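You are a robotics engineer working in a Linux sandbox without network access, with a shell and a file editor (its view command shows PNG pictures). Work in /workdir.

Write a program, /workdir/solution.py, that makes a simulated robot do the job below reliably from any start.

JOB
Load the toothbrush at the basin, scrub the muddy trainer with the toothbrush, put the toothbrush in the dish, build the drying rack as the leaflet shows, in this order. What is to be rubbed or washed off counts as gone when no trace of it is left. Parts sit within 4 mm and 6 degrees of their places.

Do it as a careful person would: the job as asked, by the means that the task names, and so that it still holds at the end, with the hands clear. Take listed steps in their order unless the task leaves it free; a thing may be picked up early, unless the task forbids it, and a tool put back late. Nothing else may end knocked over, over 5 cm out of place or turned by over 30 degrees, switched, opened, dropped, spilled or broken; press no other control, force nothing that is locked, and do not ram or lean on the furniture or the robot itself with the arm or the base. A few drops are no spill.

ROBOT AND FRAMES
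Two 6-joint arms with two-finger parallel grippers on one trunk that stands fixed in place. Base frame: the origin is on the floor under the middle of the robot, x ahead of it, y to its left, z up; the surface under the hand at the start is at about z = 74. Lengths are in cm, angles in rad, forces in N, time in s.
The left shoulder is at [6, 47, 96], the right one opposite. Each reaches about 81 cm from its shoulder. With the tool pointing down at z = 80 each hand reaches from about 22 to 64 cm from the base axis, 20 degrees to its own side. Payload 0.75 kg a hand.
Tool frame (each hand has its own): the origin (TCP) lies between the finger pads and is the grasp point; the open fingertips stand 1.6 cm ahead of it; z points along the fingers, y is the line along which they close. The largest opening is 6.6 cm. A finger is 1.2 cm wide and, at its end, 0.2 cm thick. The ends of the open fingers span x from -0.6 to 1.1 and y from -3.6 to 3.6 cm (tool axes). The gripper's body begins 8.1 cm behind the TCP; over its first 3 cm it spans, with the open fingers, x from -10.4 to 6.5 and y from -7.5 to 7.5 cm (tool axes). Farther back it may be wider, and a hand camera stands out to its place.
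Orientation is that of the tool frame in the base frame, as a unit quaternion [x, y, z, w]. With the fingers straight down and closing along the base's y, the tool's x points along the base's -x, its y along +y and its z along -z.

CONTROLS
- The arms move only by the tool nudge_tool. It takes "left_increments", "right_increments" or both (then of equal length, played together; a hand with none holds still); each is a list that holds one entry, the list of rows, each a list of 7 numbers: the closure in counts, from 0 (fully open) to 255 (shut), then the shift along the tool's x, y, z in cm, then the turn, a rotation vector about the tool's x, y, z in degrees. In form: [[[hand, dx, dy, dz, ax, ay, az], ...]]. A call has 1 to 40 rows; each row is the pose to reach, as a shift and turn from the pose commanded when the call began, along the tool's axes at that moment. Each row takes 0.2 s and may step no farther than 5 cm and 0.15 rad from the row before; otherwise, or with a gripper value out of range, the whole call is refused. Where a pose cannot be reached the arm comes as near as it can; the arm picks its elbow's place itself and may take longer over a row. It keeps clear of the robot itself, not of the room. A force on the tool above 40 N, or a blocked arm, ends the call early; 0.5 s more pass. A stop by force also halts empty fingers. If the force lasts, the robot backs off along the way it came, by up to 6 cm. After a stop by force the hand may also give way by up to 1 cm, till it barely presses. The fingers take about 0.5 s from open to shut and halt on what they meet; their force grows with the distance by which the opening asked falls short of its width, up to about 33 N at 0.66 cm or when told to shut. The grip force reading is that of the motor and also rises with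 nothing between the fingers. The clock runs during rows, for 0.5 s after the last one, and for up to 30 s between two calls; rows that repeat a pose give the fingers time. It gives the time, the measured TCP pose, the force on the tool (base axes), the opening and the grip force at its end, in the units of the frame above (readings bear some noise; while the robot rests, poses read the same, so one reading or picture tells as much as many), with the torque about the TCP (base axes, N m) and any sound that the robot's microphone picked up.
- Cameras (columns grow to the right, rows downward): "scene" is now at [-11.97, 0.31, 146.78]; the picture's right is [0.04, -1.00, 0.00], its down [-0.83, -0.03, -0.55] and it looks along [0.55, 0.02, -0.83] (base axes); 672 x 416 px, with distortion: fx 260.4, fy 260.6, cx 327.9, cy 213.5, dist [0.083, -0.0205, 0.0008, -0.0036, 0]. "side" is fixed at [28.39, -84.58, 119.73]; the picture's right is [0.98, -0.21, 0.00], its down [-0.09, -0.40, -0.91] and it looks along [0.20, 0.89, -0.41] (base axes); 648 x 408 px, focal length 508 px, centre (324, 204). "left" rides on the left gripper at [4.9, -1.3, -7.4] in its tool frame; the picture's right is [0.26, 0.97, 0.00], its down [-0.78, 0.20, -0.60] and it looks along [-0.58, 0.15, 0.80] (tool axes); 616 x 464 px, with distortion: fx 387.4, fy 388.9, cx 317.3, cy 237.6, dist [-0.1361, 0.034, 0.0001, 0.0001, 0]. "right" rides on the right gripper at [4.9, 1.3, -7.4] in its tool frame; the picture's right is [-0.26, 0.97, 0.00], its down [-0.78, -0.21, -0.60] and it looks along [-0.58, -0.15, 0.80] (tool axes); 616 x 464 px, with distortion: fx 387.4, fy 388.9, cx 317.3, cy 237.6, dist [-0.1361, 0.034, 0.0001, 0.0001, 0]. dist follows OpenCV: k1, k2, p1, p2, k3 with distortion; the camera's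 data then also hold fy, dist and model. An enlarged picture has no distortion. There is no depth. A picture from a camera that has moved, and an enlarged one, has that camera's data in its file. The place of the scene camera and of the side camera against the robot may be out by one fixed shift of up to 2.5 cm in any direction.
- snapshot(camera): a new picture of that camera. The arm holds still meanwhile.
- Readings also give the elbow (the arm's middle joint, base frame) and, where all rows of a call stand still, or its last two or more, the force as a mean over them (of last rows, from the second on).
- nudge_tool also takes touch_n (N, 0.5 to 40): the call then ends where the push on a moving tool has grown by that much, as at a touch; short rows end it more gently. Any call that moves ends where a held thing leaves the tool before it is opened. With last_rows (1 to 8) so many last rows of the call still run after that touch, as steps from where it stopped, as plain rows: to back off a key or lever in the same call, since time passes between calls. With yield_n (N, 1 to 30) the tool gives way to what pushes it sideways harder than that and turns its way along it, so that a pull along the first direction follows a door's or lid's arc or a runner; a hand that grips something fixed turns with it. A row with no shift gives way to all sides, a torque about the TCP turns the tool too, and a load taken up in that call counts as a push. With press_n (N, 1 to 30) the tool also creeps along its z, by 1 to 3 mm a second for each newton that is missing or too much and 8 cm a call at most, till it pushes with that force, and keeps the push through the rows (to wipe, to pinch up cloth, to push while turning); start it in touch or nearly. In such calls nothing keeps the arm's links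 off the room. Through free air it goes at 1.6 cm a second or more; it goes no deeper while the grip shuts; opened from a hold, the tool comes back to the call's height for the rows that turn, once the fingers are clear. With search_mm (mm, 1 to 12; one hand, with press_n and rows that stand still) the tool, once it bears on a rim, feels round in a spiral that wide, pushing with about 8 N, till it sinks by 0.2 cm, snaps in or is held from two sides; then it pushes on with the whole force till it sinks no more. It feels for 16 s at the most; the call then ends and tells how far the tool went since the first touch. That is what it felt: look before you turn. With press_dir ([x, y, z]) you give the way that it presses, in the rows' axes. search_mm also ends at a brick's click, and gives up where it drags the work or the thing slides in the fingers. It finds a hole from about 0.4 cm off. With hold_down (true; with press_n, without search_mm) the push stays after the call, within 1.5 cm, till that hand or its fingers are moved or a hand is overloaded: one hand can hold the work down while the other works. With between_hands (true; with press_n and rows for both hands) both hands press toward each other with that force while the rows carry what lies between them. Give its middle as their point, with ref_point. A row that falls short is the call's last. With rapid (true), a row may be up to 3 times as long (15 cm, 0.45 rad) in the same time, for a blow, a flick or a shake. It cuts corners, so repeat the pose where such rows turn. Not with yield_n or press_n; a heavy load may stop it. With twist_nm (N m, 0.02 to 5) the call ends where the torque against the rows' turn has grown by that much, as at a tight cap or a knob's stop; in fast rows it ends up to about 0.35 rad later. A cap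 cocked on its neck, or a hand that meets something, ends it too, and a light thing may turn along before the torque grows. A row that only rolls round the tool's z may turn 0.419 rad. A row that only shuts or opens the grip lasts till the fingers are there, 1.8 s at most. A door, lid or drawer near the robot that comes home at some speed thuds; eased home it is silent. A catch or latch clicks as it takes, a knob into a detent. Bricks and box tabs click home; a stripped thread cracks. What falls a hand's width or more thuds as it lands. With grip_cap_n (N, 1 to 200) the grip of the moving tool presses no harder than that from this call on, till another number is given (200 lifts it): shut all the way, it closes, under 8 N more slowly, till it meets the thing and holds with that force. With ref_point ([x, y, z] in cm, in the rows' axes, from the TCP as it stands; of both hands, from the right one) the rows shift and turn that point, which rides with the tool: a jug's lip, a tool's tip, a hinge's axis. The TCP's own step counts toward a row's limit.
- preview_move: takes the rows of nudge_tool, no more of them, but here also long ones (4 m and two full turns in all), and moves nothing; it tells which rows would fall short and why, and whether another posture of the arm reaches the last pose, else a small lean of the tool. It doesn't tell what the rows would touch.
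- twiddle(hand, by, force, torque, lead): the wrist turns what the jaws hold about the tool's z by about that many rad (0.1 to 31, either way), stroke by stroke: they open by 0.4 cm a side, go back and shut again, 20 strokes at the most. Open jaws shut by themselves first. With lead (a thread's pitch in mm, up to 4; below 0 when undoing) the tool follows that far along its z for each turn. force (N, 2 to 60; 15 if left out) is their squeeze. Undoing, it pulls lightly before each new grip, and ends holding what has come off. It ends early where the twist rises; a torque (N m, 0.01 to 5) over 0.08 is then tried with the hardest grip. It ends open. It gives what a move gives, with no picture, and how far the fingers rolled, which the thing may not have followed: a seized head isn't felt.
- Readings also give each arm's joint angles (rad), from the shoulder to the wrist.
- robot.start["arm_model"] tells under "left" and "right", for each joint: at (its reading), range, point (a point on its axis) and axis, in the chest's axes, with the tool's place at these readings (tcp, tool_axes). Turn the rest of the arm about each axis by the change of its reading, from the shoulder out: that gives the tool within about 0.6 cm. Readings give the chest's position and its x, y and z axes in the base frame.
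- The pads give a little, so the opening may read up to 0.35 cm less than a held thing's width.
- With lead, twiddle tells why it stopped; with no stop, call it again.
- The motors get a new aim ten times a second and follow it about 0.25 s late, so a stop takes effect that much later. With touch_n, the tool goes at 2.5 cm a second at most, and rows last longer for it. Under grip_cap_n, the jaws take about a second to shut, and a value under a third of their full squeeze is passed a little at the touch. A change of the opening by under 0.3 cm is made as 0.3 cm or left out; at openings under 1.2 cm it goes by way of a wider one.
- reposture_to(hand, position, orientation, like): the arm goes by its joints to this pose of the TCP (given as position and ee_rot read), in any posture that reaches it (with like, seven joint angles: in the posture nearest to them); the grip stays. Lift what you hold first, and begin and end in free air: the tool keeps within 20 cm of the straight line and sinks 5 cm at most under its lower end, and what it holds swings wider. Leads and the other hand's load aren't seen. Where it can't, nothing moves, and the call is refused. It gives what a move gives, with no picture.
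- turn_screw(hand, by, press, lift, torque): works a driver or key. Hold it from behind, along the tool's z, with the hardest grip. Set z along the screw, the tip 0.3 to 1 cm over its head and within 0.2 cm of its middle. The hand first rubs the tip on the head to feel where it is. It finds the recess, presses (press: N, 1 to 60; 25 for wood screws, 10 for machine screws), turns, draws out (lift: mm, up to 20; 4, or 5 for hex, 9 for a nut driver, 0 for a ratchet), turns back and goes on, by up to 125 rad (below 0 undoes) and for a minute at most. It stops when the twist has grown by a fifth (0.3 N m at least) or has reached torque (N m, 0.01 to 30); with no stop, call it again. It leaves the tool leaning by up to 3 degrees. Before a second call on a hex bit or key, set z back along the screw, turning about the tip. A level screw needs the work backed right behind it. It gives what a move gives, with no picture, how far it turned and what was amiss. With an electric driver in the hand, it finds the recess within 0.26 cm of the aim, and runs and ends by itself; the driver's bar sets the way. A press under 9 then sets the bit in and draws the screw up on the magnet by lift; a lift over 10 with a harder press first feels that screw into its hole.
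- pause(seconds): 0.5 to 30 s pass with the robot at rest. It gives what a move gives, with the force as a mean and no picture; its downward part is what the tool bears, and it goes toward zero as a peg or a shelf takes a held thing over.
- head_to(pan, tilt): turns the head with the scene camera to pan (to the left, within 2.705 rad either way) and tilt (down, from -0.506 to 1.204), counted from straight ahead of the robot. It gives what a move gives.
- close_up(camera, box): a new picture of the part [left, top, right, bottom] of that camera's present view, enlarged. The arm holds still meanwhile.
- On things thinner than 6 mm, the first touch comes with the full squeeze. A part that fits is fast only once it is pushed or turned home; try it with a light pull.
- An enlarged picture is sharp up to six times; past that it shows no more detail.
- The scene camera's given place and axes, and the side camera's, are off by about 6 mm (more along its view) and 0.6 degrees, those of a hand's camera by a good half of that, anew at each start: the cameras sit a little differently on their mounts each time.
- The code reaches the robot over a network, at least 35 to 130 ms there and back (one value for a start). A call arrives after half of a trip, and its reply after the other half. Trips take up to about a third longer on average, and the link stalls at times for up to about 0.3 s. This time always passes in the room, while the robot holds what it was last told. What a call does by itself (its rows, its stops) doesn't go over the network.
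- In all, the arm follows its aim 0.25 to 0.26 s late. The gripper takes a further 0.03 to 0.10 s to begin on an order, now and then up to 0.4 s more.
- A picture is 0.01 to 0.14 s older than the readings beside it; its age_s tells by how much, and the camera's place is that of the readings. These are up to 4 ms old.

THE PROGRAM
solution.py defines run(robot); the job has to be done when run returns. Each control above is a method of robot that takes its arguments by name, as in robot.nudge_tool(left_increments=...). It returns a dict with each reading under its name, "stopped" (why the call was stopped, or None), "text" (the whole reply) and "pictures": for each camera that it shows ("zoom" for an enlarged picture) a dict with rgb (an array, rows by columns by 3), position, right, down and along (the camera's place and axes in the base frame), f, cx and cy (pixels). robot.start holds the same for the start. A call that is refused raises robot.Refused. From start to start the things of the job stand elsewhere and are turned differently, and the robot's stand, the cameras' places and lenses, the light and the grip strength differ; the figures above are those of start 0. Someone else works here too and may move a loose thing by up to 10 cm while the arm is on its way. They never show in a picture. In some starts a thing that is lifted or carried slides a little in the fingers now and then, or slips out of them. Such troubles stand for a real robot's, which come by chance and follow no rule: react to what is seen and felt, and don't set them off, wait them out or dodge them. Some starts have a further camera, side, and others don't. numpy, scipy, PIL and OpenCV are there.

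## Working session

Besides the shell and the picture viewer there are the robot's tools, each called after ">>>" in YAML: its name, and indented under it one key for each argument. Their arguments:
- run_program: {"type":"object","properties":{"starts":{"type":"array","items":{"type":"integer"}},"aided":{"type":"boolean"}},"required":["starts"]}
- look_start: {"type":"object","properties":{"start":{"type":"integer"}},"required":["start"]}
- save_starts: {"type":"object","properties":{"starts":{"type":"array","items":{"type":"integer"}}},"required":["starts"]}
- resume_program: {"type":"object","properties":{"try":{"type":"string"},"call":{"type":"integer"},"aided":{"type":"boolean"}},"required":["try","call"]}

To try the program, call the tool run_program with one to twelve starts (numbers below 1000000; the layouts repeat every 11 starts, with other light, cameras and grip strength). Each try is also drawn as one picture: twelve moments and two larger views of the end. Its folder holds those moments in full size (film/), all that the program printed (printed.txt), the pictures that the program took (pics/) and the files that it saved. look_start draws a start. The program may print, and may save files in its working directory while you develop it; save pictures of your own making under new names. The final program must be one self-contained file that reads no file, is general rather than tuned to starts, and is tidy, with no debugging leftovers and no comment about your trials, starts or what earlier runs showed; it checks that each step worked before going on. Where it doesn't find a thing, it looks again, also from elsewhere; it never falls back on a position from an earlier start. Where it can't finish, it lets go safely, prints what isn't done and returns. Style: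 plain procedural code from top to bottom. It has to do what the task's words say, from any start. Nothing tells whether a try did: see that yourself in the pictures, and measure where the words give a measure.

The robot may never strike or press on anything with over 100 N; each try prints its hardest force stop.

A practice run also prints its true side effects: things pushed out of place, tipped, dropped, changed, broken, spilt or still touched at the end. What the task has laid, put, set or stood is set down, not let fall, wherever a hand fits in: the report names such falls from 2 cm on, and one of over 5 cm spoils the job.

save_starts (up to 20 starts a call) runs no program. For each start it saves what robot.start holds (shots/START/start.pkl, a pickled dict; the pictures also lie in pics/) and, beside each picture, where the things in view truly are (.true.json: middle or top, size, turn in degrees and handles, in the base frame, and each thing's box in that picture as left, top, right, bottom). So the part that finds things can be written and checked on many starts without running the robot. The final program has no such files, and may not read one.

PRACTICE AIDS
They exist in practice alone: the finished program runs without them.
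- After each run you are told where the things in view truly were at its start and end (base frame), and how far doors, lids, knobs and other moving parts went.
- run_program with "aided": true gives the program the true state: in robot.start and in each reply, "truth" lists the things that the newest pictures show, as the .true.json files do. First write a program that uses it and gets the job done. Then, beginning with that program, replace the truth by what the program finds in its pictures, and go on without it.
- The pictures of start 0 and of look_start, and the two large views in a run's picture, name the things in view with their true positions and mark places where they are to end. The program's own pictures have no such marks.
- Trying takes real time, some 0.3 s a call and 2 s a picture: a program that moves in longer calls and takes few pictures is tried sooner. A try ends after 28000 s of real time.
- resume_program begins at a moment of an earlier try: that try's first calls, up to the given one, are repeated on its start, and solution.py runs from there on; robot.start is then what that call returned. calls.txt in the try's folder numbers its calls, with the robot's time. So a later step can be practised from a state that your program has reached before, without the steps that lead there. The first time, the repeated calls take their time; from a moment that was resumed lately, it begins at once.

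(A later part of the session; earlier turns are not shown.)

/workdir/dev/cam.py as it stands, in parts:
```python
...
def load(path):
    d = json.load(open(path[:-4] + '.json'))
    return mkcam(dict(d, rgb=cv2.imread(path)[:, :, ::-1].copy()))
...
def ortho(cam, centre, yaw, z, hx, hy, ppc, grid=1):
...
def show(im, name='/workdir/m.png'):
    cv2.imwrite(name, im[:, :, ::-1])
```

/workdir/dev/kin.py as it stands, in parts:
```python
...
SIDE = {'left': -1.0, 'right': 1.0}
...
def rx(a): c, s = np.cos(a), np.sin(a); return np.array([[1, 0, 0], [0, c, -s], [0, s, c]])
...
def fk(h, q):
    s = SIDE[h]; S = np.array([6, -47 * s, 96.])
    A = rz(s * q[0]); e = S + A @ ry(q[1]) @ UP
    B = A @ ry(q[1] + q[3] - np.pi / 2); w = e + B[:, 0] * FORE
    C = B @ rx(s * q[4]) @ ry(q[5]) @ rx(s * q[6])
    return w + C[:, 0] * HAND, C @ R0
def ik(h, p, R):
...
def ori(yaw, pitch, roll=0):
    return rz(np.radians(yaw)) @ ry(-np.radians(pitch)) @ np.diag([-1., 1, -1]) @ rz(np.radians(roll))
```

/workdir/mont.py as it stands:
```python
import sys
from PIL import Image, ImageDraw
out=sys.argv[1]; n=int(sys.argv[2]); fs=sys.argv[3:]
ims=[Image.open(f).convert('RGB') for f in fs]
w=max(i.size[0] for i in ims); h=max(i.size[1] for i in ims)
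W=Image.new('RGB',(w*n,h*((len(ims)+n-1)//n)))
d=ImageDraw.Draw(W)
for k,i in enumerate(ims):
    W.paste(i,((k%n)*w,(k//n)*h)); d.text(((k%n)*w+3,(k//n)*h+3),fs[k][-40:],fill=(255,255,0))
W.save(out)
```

>>> run_program:
  starts: [0]
  aided: true

```text
start 0: the program ran to its end; ended at 13 s after 23 calls; force stops 0; side effects: none; picture: runs/006_start0/film.png
truly, at the start (base frame, cm): toothbrush middle [51.9, 53.9, 76.0], turned 5.0 degrees; basin middle [67.3, 40.6, 77.0], turned -162.0 degrees; muddy trainer middle [35.5, 33.7, 79.3], turned 3.0 degrees; dish top [34.3, 61.7, 74.4], turned -88.0 degrees; rack tray middle [33.9, 10.9, 75.4], turned -89.0 degrees; side frame middle [63.0, 18.8, 74.6], turned 88.0 degrees; cross rail middle [37.3, -8.7, 74.9], turned -2.0 degrees; side frame middle [61.8, -2.9, 74.6], turned 92.0 degrees; cross rail middle [38.0, -15.4, 74.9], turned 0.0 degrees; washed trainer middle [35.0, 45.5, 79.3], turned 0.0 degrees; left washed insole middle [35.8, -23.7, 75.8], turned 1.0 degrees; right washed insole middle [36.0, -35.5, 75.8], turned 1.0 degrees; insole ball middle [44.9, -23.7, 75.8], turned to -0.0 degrees (shut -50.0, open 65.0); insole toe middle [50.2, -24.0, 75.8], turned to 0.0 degrees (shut -50.0, open 65.0); brush rest middle [50.0, 53.7, 75.1], turned -85.0 degrees; insole rest middle [42.4, -29.5, 74.8], turned -89.0 degrees
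truly, at the end (base frame, cm): toothbrush middle [51.9, 53.9, 76.0], turned 5.0 degrees; basin middle [67.3, 40.6, 77.0], turned -162.0 degrees; muddy trainer middle [35.5, 33.7, 79.3], turned 3.0 degrees; dish top [34.3, 61.7, 74.4], turned -88.0 degrees; rack tray middle [33.9, 10.9, 75.4], turned -89.0 degrees; side frame middle [63.0, 18.8, 74.6], turned 88.0 degrees; cross rail middle [37.3, -8.7, 74.9], turned -2.0 degrees; side frame middle [61.8, -2.9, 74.6], turned 92.0 degrees; cross rail middle [38.0, -15.4, 74.9], turned 0.0 degrees; washed trainer middle [35.0, 45.5, 79.3], turned 0.0 degrees; left washed insole middle [35.8, -23.7, 75.8], turned 1.0 degrees; right washed insole middle [36.0, -35.5, 75.8], turned 1.0 degrees; dish middle [34.3, 61.7, 74.8], turned -88.0 degrees; insole ball middle [45.1, -35.2, 75.8], turned to -0.0 degrees (shut -50.0, open 65.0); insole toe middle [50.4, -34.8, 75.8], turned to 0.0 degrees (shut -50.0, open 65.0); insole rest middle [42.4, -29.5, 74.8], turned -89.0 degrees
truly, parts that move: insole ball turns from -50 (shut) to 65 (open) degrees: -0 at the start, -0 to -0 on the way, -0 at the end; insole toe turns from -50 (shut) to 65 (open) degrees: 0 at the start, 0 to 0 on the way, 0 at the end; insole toe turns from -50 (shut) to 65 (open) degrees: 0 at the start, 0 to 0 on the way, 0 at the end; insole toe turns from -50 (shut) to 65 (open) degrees: 0 at the start, 0 to 0 on the way, 0 at the end
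```

```bash
cd /workdir; ls runs/006*/pics/*.png | xargs -n1 basename | tr '\n' ' '; cd runs/006*/pics; python3 /workdir/mont.py /workdir/m.png 3 $(ls *_zoom.png | head -6)
```

```text
000_left.png 000_right.png 000_scene.png 000_side.png 004_zoom.png 005_zoom.png 008_right.png 009_zoom.png 011_right.png 012_zoom.png 013_zoom.png 015_zoom.png 018_zoom.png 019_zoom.png 020_zoom.png 021_zoom.png 022_zoom.png 023_zoom.png 024_zoom.png 025_zoom.png 
```

View /workdir/m.png

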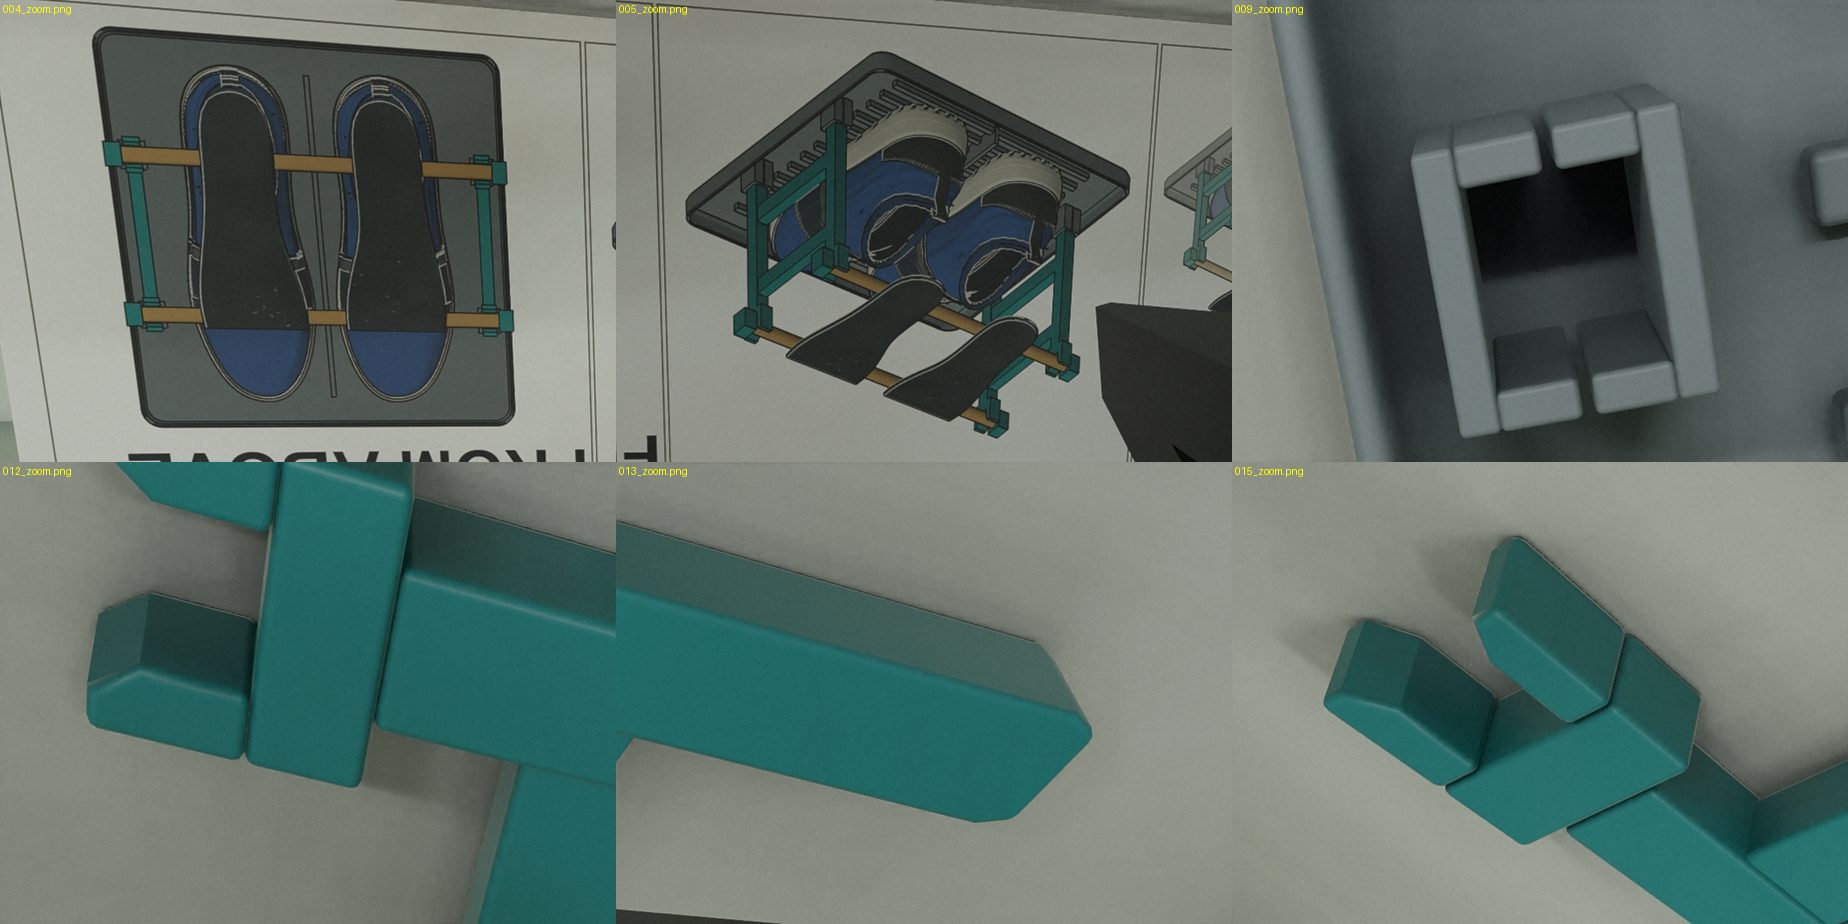

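```bash
cd /workdir/dev; cat > leaf.py <<'EOF'
from cam import *
from scipy import ndimage as ni
im = cv2.imread('../runs/006_start0/pics/004_zoom.png')[:, :, ::-1].copy()
g = im.astype(float).mean(2)
# outer edge of the tray: four lines
segs = [((115,28),(480,54)), ((500,80),(514,400)), ((495,427),(165,426)), ((140,400),(93,50))]
lines=[]
for a,b in segs:
    a,b=np.array(a,float),np.array(b,float); t=(b-a)/np.linalg.norm(b-a); n=np.array([t[1],-t[0]]); pts=[]
    for s in np.linspace(0,1,80):
        p=a+(b-a)*s; k=np.arange(-5,5,.1); v=ni.map_coordinates(g,[(p[1]+k*n[1]),(p[0]+k*n[0])],order=1)
        mid=(v[-1]+v.min())/2; i=np.where(v<mid)[0]
        if v[-1]>90 and len(i): pts.append(p+n*k[i[-1]])
    pts=np.array(pts); l=cv2.fitLine(pts.astype(np.float32),cv2.DIST_HUBER,0,.01,.01).ravel()
    lines.append(np.cross([l[2],l[3],1],[l[2]+l[0],l[3]+l[1],1]))
C=[np.cross(lines[i-1],lines[i]) for i in range(4)]; C=np.array([c[:2]/c[2] for c in C]); print(C)
ppc=40; H0=16.5
def px(x,y): return [(H0-y)*ppc,(H0-x)*ppc]
# picture is upside down: top-left = rear right
e=15.03
dst=np.array([px(-e,-e),px(-e,e),px(e,e),px(e,-e)],np.float32)
H=cv2.getPerspectiveTransform(C.astype(np.float32),dst)
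o=cv2.warpPerspective(im,H,(int(2*H0*ppc),)*2,flags=cv2.INTER_CUBIC)
cv2.imwrite('leaf_rect.png',o[:,:,::-1])
o=np.clip(o*2.0,0,255).astype(np.uint8)
for k in range(-16,17):
    r=int((H0-k)*ppc); cv2.putText(o,str(k),(2,r+4),0,.4,(255,0,0)); cv2.putText(o,str(k),(r-8,12),0,.4,(255,0,0))
    for j in range(-16,17): cv2.circle(o,(r,int((H0-j)*ppc)),1,(255,0,0),-1)
show(o)
EOF
python3 leaf.py
```

```text
[[ 88.85112382  24.29320243]
 [498.38134318  54.89642807]
 [516.10305931 425.77206143]
 [142.73026338 427.43564871]]
```

View /workdir/m.png

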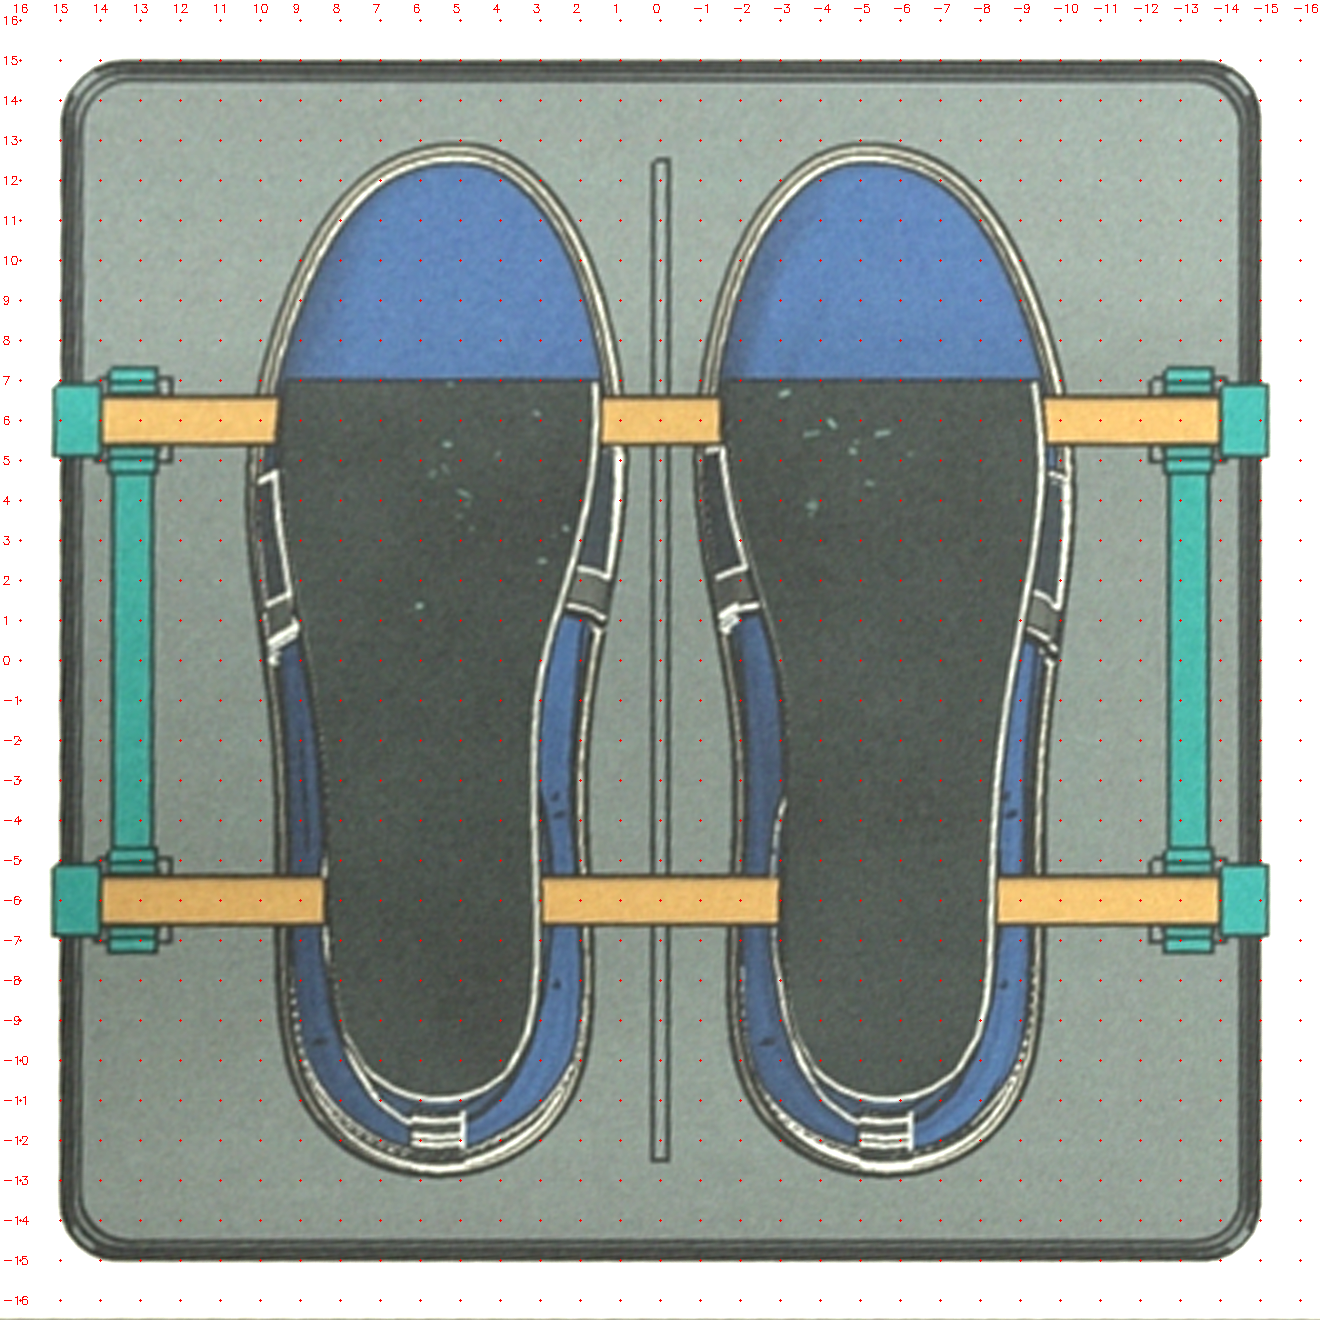

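```bash
cd /workdir/dev
python3 -c "
from cam import *
a=load('../runs/006_start0/pics/018_zoom.png'); b=load('../runs/006_start0/pics/020_zoom.png')
show(ortho(a,[33.9,10.9],1,74.6,17,17,28))
show(ortho(b,[62.4,8],0,75.2,9,21,36),'/workdir/m2.png')
"
```

```text
(no output)
```

View /workdir/m.png

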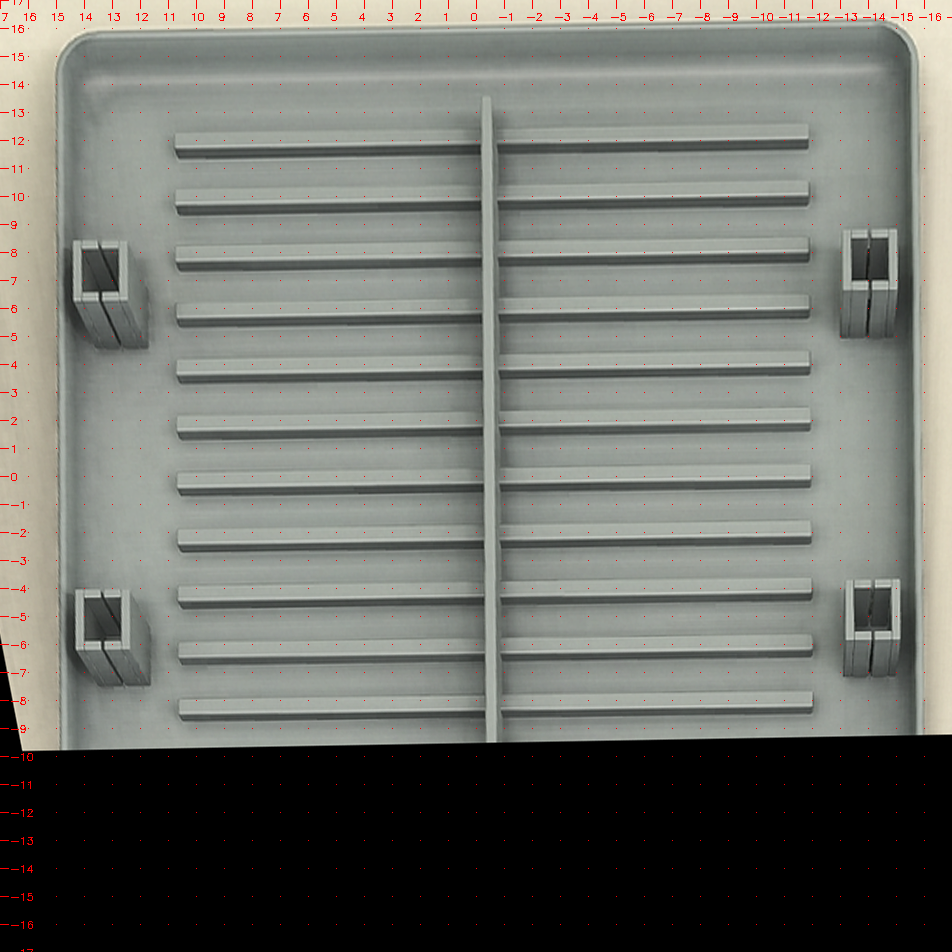

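View /workdir/m2.png

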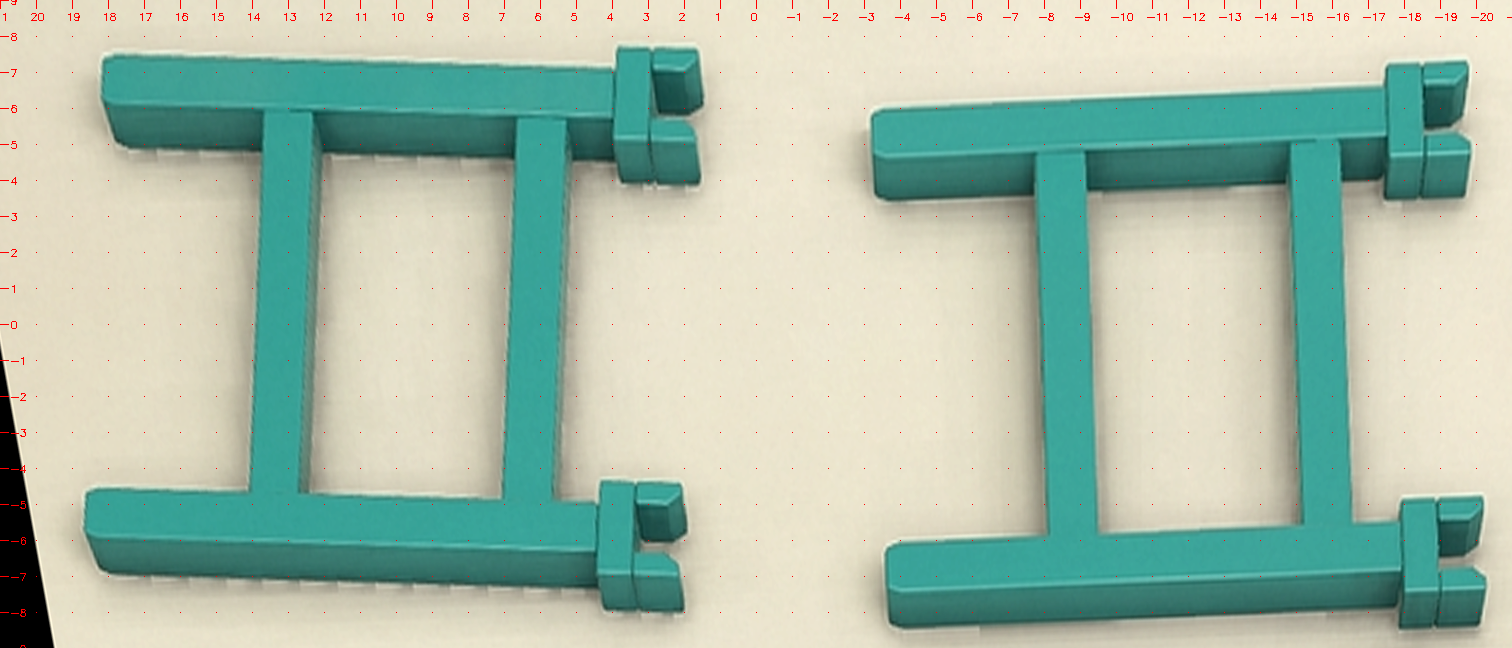

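```bash
cd /workdir; cat dev/kin.py > solution.py; cat >> solution.py <<'EOF'
import pickle, cv2
LOG = []
def run(robot):
    rng = np.random.default_rng(int(abs(robot.start['left_position'][0]) * 100))
    cmd = {}
    def rec(r, tag, h=None):
        d = dict(r); d['tag'] = tag; d['hand'] = h; d['cmd'] = {k: (v[0].copy(), v[1].copy()) for k, v in cmd.items()}
        LOG.append(d); return r
    def go(h, p, o):
        r = robot.reposture_to(hand=h, position=list(map(float, p)), orientation=list(Rot.from_matrix(o).as_quat()))
        cmd[h] = (np.array(p, float), o)
        return rec(r, 'go', h)
    def nudge(h, p, o, g=0, **kw):
        p0, o0 = cmd[h]; d = o0.T @ (p - p0); a = Rot.from_matrix(o0.T @ o).as_rotvec()
        n = int(max(np.linalg.norm(d) / 3, np.linalg.norm(a) / .1)) + 1
        rows = [[g, *map(float, d * k / n), *map(float, np.degrees(a) * k / n)] for k in range(1, n + 1)]
        r = getattr(robot, 'nudge_tool')(**{h + '_increments': [rows]}, **kw)
        cmd[h] = (np.array(p, float), o)
        return rec(r, 'nudge', h)
    def snap(h): rec(robot.snapshot(camera=h), 'snap', h)
    rec(robot.start, 'start')
    home = dict(left=[25, 60, 108], right=[25, -60, 108])
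    for h in home: go(h, home[h], ori(0, 0))
    snap('scene')
    for cx in (140, 230, 320, 410, 500):
        for cy in (150, 215):
            rec(robot.close_up(camera='scene', box=[cx - 60, cy - 37, cx + 60, cy + 37]), 'zoom', 'scene')
    for h in home:
        s = SIDE[h]
        go(h, [40, -50 * s, 100], ori(0, 30))
        for g in (0, 80, 160, 255, 0):
            nudge(h, *cmd[h], g=g); snap(h)
        n = 0
        while n < 26:
            if h == 'left': tgt = np.array([rng.uniform(28, 62), rng.uniform(5, 50), 77])
            else: tgt = np.array([rng.uniform(28, 62), rng.uniform(-35, 15), 77])
            yaw = -s * rng.uniform(-130, 60) if n % 2 else -s * rng.uniform(-60, 30)
            o = ori(yaw, rng.uniform(-35, 25)) @ rx(np.radians(rng.uniform(-20, 20)))
            look = o @ np.array([-.4, 0, .92])
            p = tgt - look * rng.uniform(14, 24)
            q, d = ik(h, p, o)
            if q is None or d > 58 or d < 25 or p[2] < (93 if h == 'left' else 88) or p[0] < 24 or abs(q[5]) > 2.1 or abs(q[6]) > 2.9 or abs(q[4]) > 2 or abs(q[5]) < .3: continue
            if (p + o @ [4.9, 0, -7.4])[2] < 93: continue
            try: go(h, p, o)
            except robot.Refused: continue
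            snap(h); n += 1
            if n % 5 == 0:
                for k in range(8):
                    dq = np.radians(rng.normal(size=7) * [.5, 2, 0, 1.2, .8, .8, .8])
                    nudge(h, *fk(h, q + dq))
                rec(robot.pause(seconds=1), 'pause', h)
        go(h, home[h], ori(0, 0))
    pickle.dump(LOG, open('log.pkl', 'wb'))
EOF
```

```text
(no output)
```

>>> run_program:
  starts: [0,7,6]
  aided: true

```text
start 0: the program ran to its end; ended at 211 s after 231 calls; force stops 0; side effects: none; picture: runs/007_start0/film.png
truly, at the start (base frame, cm): toothbrush middle [51.9, 53.9, 76.0], turned 5.0 degrees; basin middle [67.3, 40.6, 77.0], turned -162.0 degrees; muddy trainer middle [35.5, 33.7, 79.3], turned 3.0 degrees; dish top [34.3, 61.7, 74.4], turned -88.0 degrees; rack tray middle [33.9, 10.9, 75.4], turned -89.0 degrees; side frame middle [63.0, 18.8, 74.6], turned 88.0 degrees; cross rail middle [37.3, -8.7, 74.9], turned -2.0 degrees; side frame middle [61.8, -2.9, 74.6], turned 92.0 degrees; cross rail middle [38.0, -15.4, 74.9], turned 0.0 degrees; washed trainer middle [35.0, 45.5, 79.3], turned 0.0 degrees; left washed insole middle [35.8, -23.7, 75.8], turned 1.0 degrees; right washed insole middle [36.0, -35.5, 75.8], turned 1.0 degrees; insole ball middle [44.9, -23.7, 75.8], turned to -0.0 degrees (shut -50.0, open 65.0); insole toe middle [50.2, -24.0, 75.8], turned to 0.0 degrees (shut -50.0, open 65.0); brush rest middle [50.0, 53.7, 75.1], turned -85.0 degrees; insole rest middle [42.4, -29.5, 74.8], turned -89.0 degrees
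truly, at the end (base frame, cm): toothbrush middle [51.9, 53.9, 76.0], turned 5.0 degrees; basin middle [67.3, 40.6, 77.0], turned -162.0 degrees; muddy trainer middle [35.5, 33.7, 79.3], turned 3.0 degrees; dish top [34.3, 61.7, 74.4], turned -88.0 degrees; rack tray middle [33.9, 10.9, 75.4], turned -89.0 degrees; side frame middle [63.0, 18.8, 74.6], turned 88.0 degrees; cross rail middle [37.3, -8.7, 74.9], turned -2.0 degrees; side frame middle [61.8, -2.9, 74.6], turned 92.0 degrees; cross rail middle [38.0, -15.4, 74.9], turned 0.0 degrees; washed trainer middle [35.0, 45.5, 79.3], turned 0.0 degrees; left washed insole middle [35.8, -23.7, 75.8], turned 1.0 degrees; right washed insole middle [36.0, -35.5, 75.8], turned 1.0 degrees; dish middle [34.3, 61.7, 74.8], turned -88.0 degrees; brush rest middle [50.0, 53.7, 75.1], turned -85.0 degrees
truly, parts that move: insole ball turns from -50 (shut) to 65 (open) degrees: -0 at the start, -0 to -0 on the way, -0 at the end; insole toe turns from -50 (shut) to 65 (open) degrees: 0 at the start, 0 to 0 on the way, 0 at the end; insole ball turns from -50 (shut) to 65 (open) degrees: -0 at the start, -0 to -0 on the way, -0 at the end; insole ball turns from -50 (shut) to 65 (open) degrees: -0 at the start, -0 to -0 on the way, -0 at the end; insole toe turns from -50 (shut) to 65 (open) degrees: 0 at the start, 0 to 0 on the way, 0 at the end; insole toe turns from -50 (shut) to 65 (open) degrees: 0 at the start, 0 to 0 on the way, 0 at the end

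start 7: the program ran to its end; ended at 197 s after 231 calls; force stops 0; side effects: none; picture: runs/007_start7/film.png
truly, at the start (base frame, cm): toothbrush middle [55.1, 45.2, 76.0], turned 5.0 degrees; basin middle [72.6, 29.4, 77.0], turned -94.0 degrees; muddy trainer middle [34.4, 22.2, 79.3], turned -2.0 degrees; dish top [31.3, 47.2, 74.4], turned -93.0 degrees; rack tray middle [34.7, 0.0, 75.4], turned -91.0 degrees; side frame middle [60.6, 8.0, 74.6], turned 101.0 degrees; cross rail middle [36.2, -18.5, 74.9], turned 0.0 degrees; side frame middle [61.5, -16.5, 74.6], turned 86.0 degrees; cross rail middle [35.4, -23.5, 74.9], turned 0.0 degrees; washed trainer middle [40.3, 35.0, 79.3], turned -5.0 degrees; left washed insole middle [29.8, -31.4, 75.8], turned -11.0 degrees; right washed insole middle [27.6, -43.0, 75.8], turned -11.0 degrees; brush rest middle [53.2, 45.0, 75.1], turned -85.0 degrees; insole ball middle [38.7, -33.3, 75.8], turned to -0.0 degrees (shut -50.0, open 65.0); dish middle [31.3, 47.2, 74.8], turned -93.0 degrees; insole toe middle [43.8, -34.6, 75.8], turned to 0.0 degrees (shut -50.0, open 65.0)
truly, at the end (base frame, cm): toothbrush middle [55.1, 45.2, 76.0], turned 5.0 degrees; basin middle [72.6, 29.4, 77.0], turned -94.0 degrees; muddy trainer middle [34.4, 22.2, 79.3], turned -2.0 degrees; dish top [31.3, 47.2, 74.4], turned -93.0 degrees; rack tray middle [34.7, 0.0, 75.4], turned -91.0 degrees; side frame middle [60.6, 8.0, 74.6], turned 101.0 degrees; cross rail middle [36.2, -18.5, 74.9], turned 0.0 degrees; side frame middle [61.5, -16.5, 74.6], turned 86.0 degrees; cross rail middle [35.4, -23.5, 74.9], turned 0.0 degrees; washed trainer middle [40.3, 35.0, 79.3], turned -5.0 degrees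; left washed insole middle [29.8, -31.4, 75.8], turned -11.0 degrees; right washed insole middle [27.6, -43.0, 75.8], turned -11.0 degrees; dish middle [31.3, 47.2, 74.8], turned -93.0 degrees; insole ball middle [36.5, -44.6, 75.8], turned to -0.0 degrees (shut -50.0, open 65.0); insole toe middle [41.7, -45.3, 75.8], turned to 0.0 degrees (shut -50.0, open 65.0); insole rest middle [35.1, -38.5, 74.8], turned -101.0 degrees
truly, parts that move: insole ball turns from -50 (shut) to 65 (open) degrees: -0 at the start, -0 to -0 on the way, -0 at the end; insole toe turns from -50 (shut) to 65 (open) degrees: 0 at the start, 0 to 0 on the way, 0 at the end; insole ball turns from -50 (shut) to 65 (open) degrees: -0 at the start, -0 to -0 on the way, -0 at the end; insole ball turns from -50 (shut) to 65 (open) degrees: -0 at the start, -0 to -0 on the way, -0 at the end; insole toe turns from -50 (shut) to 65 (open) degrees: 0 at the start, 0 to 0 on the way, 0 at the end; insole toe turns from -50 (shut) to 65 (open) degrees: 0 at the start, 0 to 0 on the way, 0 at the end

start 6: the program ran to its end; ended at 209 s after 231 calls; force stops 0; side effects: none; picture: runs/007_start6/film.png
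truly, at the start (base frame, cm): toothbrush middle [63.8, 50.6, 76.0], turned -22.0 degrees; basin middle [77.2, 32.4, 77.0], turned 102.0 degrees; muddy trainer middle [39.1, 29.2, 79.3], turned 1.0 degrees; dish top [35.5, 55.1, 74.4], turned -97.0 degrees; rack tray middle [39.4, 6.2, 75.4], turned -88.0 degrees; side frame middle [66.6, 12.4, 74.6], turned 90.0 degrees; cross rail middle [38.1, -13.6, 74.9], turned 0.0 degrees; side frame middle [66.4, -7.9, 74.6], turned 99.0 degrees; cross rail middle [38.4, -19.8, 74.9], turned -1.0 degrees; washed trainer middle [38.5, 40.8, 79.3], turned 0.0 degrees; left washed insole middle [44.4, -28.7, 75.8], turned -32.0 degrees; right washed insole middle [38.2, -38.7, 75.8], turned -32.0 degrees; dish middle [35.5, 55.1, 74.8], turned -97.0 degrees; insole ball middle [52.0, -33.6, 75.8], turned to -0.0 degrees (shut -50.0, open 65.0); insole rest middle [46.8, -37.2, 74.8], turned -122.0 degrees; brush rest middle [62.0, 51.4, 75.1], turned -112.0 degrees
truly, at the end (base frame, cm): toothbrush middle [63.8, 50.6, 76.0], turned -22.0 degrees; basin middle [77.2, 32.4, 77.0], turned 102.0 degrees; muddy trainer middle [39.1, 29.2, 79.3], turned 1.0 degrees; dish top [35.5, 55.1, 74.4], turned -97.0 degrees; rack tray middle [39.4, 6.2, 75.4], turned -88.0 degrees; side frame middle [66.6, 12.4, 74.6], turned 90.0 degrees; cross rail middle [38.1, -13.6, 74.9], turned 0.0 degrees; side frame middle [66.4, -7.9, 74.6], turned 99.0 degrees; cross rail middle [38.4, -19.8, 74.9], turned -1.0 degrees; washed trainer middle [38.5, 40.8, 79.3], turned 0.0 degrees; left washed insole middle [44.4, -28.7, 75.8], turned -32.0 degrees; right washed insole middle [38.2, -38.7, 75.8], turned -32.0 degrees; dish middle [35.5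, 55.1, 74.8], turned -97.0 degrees; insole ball middle [46.0, -43.4, 75.8], turned to -0.0 degrees (shut -50.0, open 65.0); insole toe middle [50.6, -45.9, 75.8], turned to 0.0 degrees (shut -50.0, open 65.0)
truly, parts that move: insole ball turns from -50 (shut) to 65 (open) degrees: -0 at the start, -0 to -0 on the way, -0 at the end; insole toe turns from -50 (shut) to 65 (open) degrees: 0 at the start, 0 to 0 on the way, 0 at the end; insole ball turns from -50 (shut) to 65 (open) degrees: -0 at the start, -0 to -0 on the way, -0 at the end; insole ball turns from -50 (shut) to 65 (open) degrees: -0 at the start, -0 to -0 on the way, -0 at the end; insole toe turns from -50 (shut) to 65 (open) degrees: 0 at the start, 0 to 0 on the way, 0 at the end; insole toe turns from -50 (shut) to 65 (open) degrees: 0 at the start, 0 to 0 on the way, 0 at the end
```

```bash
cd /workdir; ls -la runs/00[789]*/log.pkl; df -h . | tail -1
```

```text
-rw-r--r-- 1 agent agent 66664091 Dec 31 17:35 runs/007_start0/log.pkl
-rw-r--r-- 1 agent agent 66704879 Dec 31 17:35 runs/007_start6/log.pkl
-rw-r--r-- 1 agent agent 66710846 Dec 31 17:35 runs/007_start7/log.pkl
/dev/vda        252G  1.8G   80G   3% /
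```

```bash
cd /workdir/dev; cat > fric.py <<'EOF'
from kin import *
import pickle
np.set_printoptions(precision=2, suppress=True, linewidth=200)
IDX=[0,1,3,4,5,6]
def jac(h,q):
    p,R=fk(h,q); J=[]
    for i in IDX:
        d=q.copy(); d[i]+=1e-5; p2,R2=fk(h,d); J.append(np.r_[(p2-p)/100,Rot.from_matrix(R2@R.T).as_rotvec()]/1e-5)
    return np.array(J).T
import matplotlib
EOF
python3 -c "import matplotlib" ; sed -i '$d' fric.py; cat >> fric.py <<'EOF'
if __name__=='__main__':
  for st in (0,7,6):
    L=pickle.load(open(f'../runs/007_start{st}/log.pkl','rb'))
    for h in ('left','right'):
        rows=[];prev=None
        for k,r in enumerate(L):
            if r['hand']==h and r['tag'] in('nudge','go','pause') and h in r['cmd']:
                q=np.array(r[h+'_joint angles']); qc,_=ik(h,*r['cmd'][h])
                if abs(qc[4]-q[4])>.5: prev=None; continue
                tau=jac(h,q).T@np.r_[r[h+'_force'],r[h+'_ft_torque']]
                if prev is not None: rows.append((r['tag'],q,(qc-q)[IDX],(q-prev)[IDX],tau))
                prev=q
        if st==0 and h=='right':
            for t,q,e,dq,tau in rows[9:32]: print(t[:2],np.degrees(e),np.degrees(dq).round(1),tau)
        Q=np.array([r[1] for r in rows]);E=np.degrees([r[2] for r in rows]);D=np.degrees([r[3] for r in rows]);TAU=np.array([r[4] for r in rows])
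        a=Q[:,1]+.196; f=Q[:,1]+Q[:,3]-np.pi/2
        hz=np.array([fk(h,q)[1][:,2]@[np.cos(SIDE[h]*q[0]),np.sin(SIDE[h]*q[0]),0] for q in Q])
        G={1:[np.sin(a),np.cos(f),hz],2:[np.cos(f),hz],4:[np.cos(f+Q[:,5])]}
        for j in range(6):
            g=G.get(j,[]); m=np.abs(D[:,j])>.3
            A=np.array([np.sign(D[:,j])]+g).T; c=np.linalg.lstsq(A[m],E[m,j],rcond=None)[0]
            B=np.array([TAU[:,j]]+g).T; c2=np.linalg.lstsq(B,E[:,j],rcond=None)[0]
            print(st,h,j,'fric',c,'rms %.2f'%(A[m]@c-E[m,j]).std(),'| tau',c2,'rms %.2f'%(B@c2-E[:,j]).std())
EOF
python3 fric.py
```

```text
0 left 0 fric [0.21] rms 0.11 | tau [-0.14] rms 0.21
0 left 1 fric [ 0.98 -1.11 -0.65 -0.4 ] rms 0.31 | tau [-0.39 -0.26 -0.78  0.25] rms 0.84
0 left 2 fric [ 0.22 -0.42  0.26] rms 0.49 | tau [-0.1  -0.39  0.29] rms 0.45
0 left 3 fric [0.18] rms 0.16 | tau [-0.25] rms 0.22
0 left 4 fric [ 0.19 -0.26] rms 0.28 | tau [-0.02 -0.38] rms 0.34
0 left 5 fric [0.19] rms 0.25 | tau [-2.85] rms 0.28
go [-0.15 -0.14 -1.01  0.22  0.35 -0.2 ] [-42.2  24.8 -45.6   2.9  28.6 -78.4] [ 0.84  2.29  5.47 -0.05  3.55  0.07]
go [ 0.11 -2.81  0.13  0.01 -0.41  0.35] [ 41.3  -2.1  23.  -13.7 -51.1 114.6] [ 0.08 -0.27 -4.95 -0.13 -3.29  0.04]
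nu [-0.2  -2.73  0.11 -0.15 -0.57  0.18] [ 0.  -1.7  2.5 -0.1 -0.7  0.9] [ 0.84 -0.56 -5.02  0.07 -3.25  0.02]
nu [ 0.04 -0.53 -1.26 -0.08  0.06 -0.26] [ 0.5  0.  -1.4 -0.5 -0.3  0. ] [-0.74  1.63  4.62  0.03  2.76 -0.  ]
nu [-0.33  0.07 -1.32  0.19  0.66 -0.3 ] [-0.2  0.3 -0.2  0.5  0.5 -1.2] [ 0.3   0.63  3.06  0.16  1.81 -0.04]
nu [ 0.21 -0.3   0.14 -0.1  -0.71  0.11] [ 0.1  1.2  0.   0.5 -0.6 -1.2] [-0.22 -1.76 -0.95 -0.18  0.11 -0.02]
nu [-0.26 -2.75 -0.55 -0.11  0.71 -0.08] [-0.4 -1.9  0.2 -0.9  0.1  1.9] [ 0.62  0.28 -3.56  0.08 -2.77  0.02]
nu [ 0.16 -0.05 -0.36 -0.16  0.31  0.11] [0.  0.  0.1 0.4 1.1 0.3] [-0.52 -2.41 -1.81 -0.31 -0.64 -0.03]
nu [-0.08 -0.34 -1.03 -0.31 -0.2   0.49] [ 0.1  0.1 -0.3  1.5  0.3 -1.1] [-0.03  1.62  4.87  0.14  3.06 -0.01]
nu [ 0.11 -0.09  0.15 -0.55 -0.23  0.19] [ 0.6  1.1  0.1 -1.5 -0.3  2. ] [-0.58 -2.82 -2.67 -0.27 -0.73  0.01]
pa [ 0.11 -0.09  0.15 -0.44 -0.23  0.19] [ 0.   0.   0.  -0.1  0.   0. ] [-0.47 -2.44 -2.28 -0.2  -0.62  0.04]
go [-0.13 -2.19  0.07  0.1   0.37 -0.12] [ -2.2 -24.3  28.1  24.8   6.8 -93.9] [-0.36 -0.19 -4.27  0.34 -2.88  0.03]
go [ 0.18 -1.66  0.07 -0.18  0.04  0.28] [  6.5 -17.3  20.4 -21.9  -6.2  67.3] [ 0.23 -0.47 -4.08 -0.02 -2.09 -0.  ]
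go [-0.33  0.09 -0.89  0.38  0.2  -0.61] [  -7.9    8.8  -14.8    4.8    8.9 -108.3] [ 0.27  1.01  4.43  0.09  2.12 -0.  ]
go [ 0.18 -0.17 -0.85 -0.26  0.26  0.4 ] [ 18.3  30.  -47.9  -2.5  39.1 130.9] [-0.36  1.37  4.8   0.11  2.98 -0.06]
go [-0.15 -2.52  0.26  0.42 -0.27 -0.34] [ -9.5 -10.1  34.9  29.3 -49.1 -96.5] [-0.76  0.36 -3.94  0.26 -2.48 -0.06]
nu [ 0.09 -0.01 -0.28  0.63 -0.12  0.  ] [ 0.3  0.3  0.1  0.4 -1.2  0.2] [-0.08 -1.04  0.67 -0.25  0.9  -0.09]
nu [-0.07 -2.4   0.12  0.33  0.08 -0.2 ] [-0.1 -0.4  0.8  1.2  1.6 -1.3] [-0.44  0.17 -4.11  0.43 -2.85 -0.06]
nu [-0.26 -2.15 -0.93 -0.2   0.06  0.25] [-0.1 -1.6  0.  -0.1 -0.9  1. ] [-0.76  2.22  0.12 -0.27 -0.63  0.01]
nu [-0.11 -1.96 -0.97 -0.03  0.61 -0.53] [ 0.4 -2.4  0.  -1.1  0.9 -0.4] [-0.78  2.18 -0.04 -0.2  -1.15  0.08]
nu [-0.08  0.12 -0.59  0.46 -0.53 -0.35] [ 0.   3.4 -1.2  0.1 -0.9  0.6] [ 0.31  0.38  4.08 -0.54  2.68  0.01]
nu [-0.53 -2.2   0.27  0.18  0.23 -0.18] [-0.5 -1.5  2.2  0.   2.   0.5] [-0.63 -0.14 -4.22  0.47 -2.87 -0.04]
nu [-0.36  0.11 -1.12 -0.15  0.03 -0.59] [ 0.7  3.  -1.5 -0.5 -0.6 -0.6] [ 0.86  0.82  4.3  -0.25  2.7   0.11]
0 right 0 fric [0.21] rms 0.17 | tau [-0.07] rms 0.23
0 right 1 fric [ 1.15 -1.17 -0.62 -0.29] rms 0.23 | tau [-0.06 -0.5  -0.78 -0.16] rms 1.06
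0 right 2 fric [ 0.59 -0.49 -0.15] rms 0.33 | tau [-0.14 -0.49  0.04] rms 0.37
0 right 3 fric [0.23] rms 0.20 | tau [-0.12] rms 0.29
0 right 4 fric [0.29 0.05] rms 0.26 | tau [ 0.03 -0.4 ] rms 0.35
0 right 5 fric [0.21] rms 0.24 | tau [-2.48] rms 0.27
7 left 0 fric [0.17] rms 0.12 | tau [-0.12] rms 0.20
7 left 1 fric [ 0.99 -1.19 -0.72 -0.36] rms 0.24 | tau [ 0.09 -0.42 -1.2   0.54] rms 0.90
7 left 2 fric [ 0.52 -0.32 -0.04] rms 0.28 | tau [-0.14 -0.28 -0.12] rms 0.28
7 left 3 fric [0.2] rms 0.17 | tau [-0.22] rms 0.23
7 left 4 fric [ 0.29 -0.33] rms 0.19 | tau [ 0.03 -0.43] rms 0.31
7 left 5 fric [0.22] rms 0.24 | tau [-3.55] rms 0.26
7 right 0 fric [0.19] rms 0.13 | tau [-0.15] rms 0.19
7 right 1 fric [ 1.07 -1.33 -0.68 -0.46] rms 0.25 | tau [-0.21 -0.9  -0.76 -0.81] rms 0.94
7 right 2 fric [ 0.5  -0.34  0.11] rms 0.22 | tau [-0.14 -0.3  -0.17] rms 0.26
7 right 3 fric [0.18] rms 0.17 | tau [-0.27] rms 0.23
7 right 4 fric [ 0.29 -0.3 ] rms 0.21 | tau [ 0.06 -0.37] rms 0.30
7 right 5 fric [0.22] rms 0.21 | tau [-2.7] rms 0.26
6 left 0 fric [0.22] rms 0.10 | tau [-0.16] rms 0.20
6 left 1 fric [ 1.07 -1.06 -0.72 -0.14] rms 0.18 | tau [-0.19  0.56 -1.25  0.96] rms 0.88
6 left 2 fric [ 0.47 -0.39 -0.01] rms 0.22 | tau [-0.13 -0.36  0.05] rms 0.29
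6 left 3 fric [0.22] rms 0.18 | tau [-0.37] rms 0.26
6 left 4 fric [ 0.26 -0.25] rms 0.24 | tau [ 0.02 -0.29] rms 0.33
6 left 5 fric [0.23] rms 0.18 | tau [-3.69] rms 0.23
6 right 0 fric [0.19] rms 0.10 | tau [-0.15] rms 0.18
6 right 1 fric [ 1.12 -1.24 -0.66 -0.31] rms 0.20 | tau [-0.08 -0.25 -1.11  0.08] rms 0.96
6 right 2 fric [ 0.49 -0.33  0.01] rms 0.30 | tau [-0.13 -0.38 -0.04] rms 0.30
6 right 3 fric [0.18] rms 0.14 | tau [-0.38] rms 0.20
6 right 4 fric [ 0.19 -0.22] rms 0.20 | tau [ 0.03 -0.38] rms 0.26
6 right 5 fric [0.2] rms 0.18 | tau [-3.23] rms 0.23Traceback (most recent call last):
  File "<string>", line 1, in <module>
    import matplotlib
ModuleNotFoundError: No module named 'matplotlib'
```

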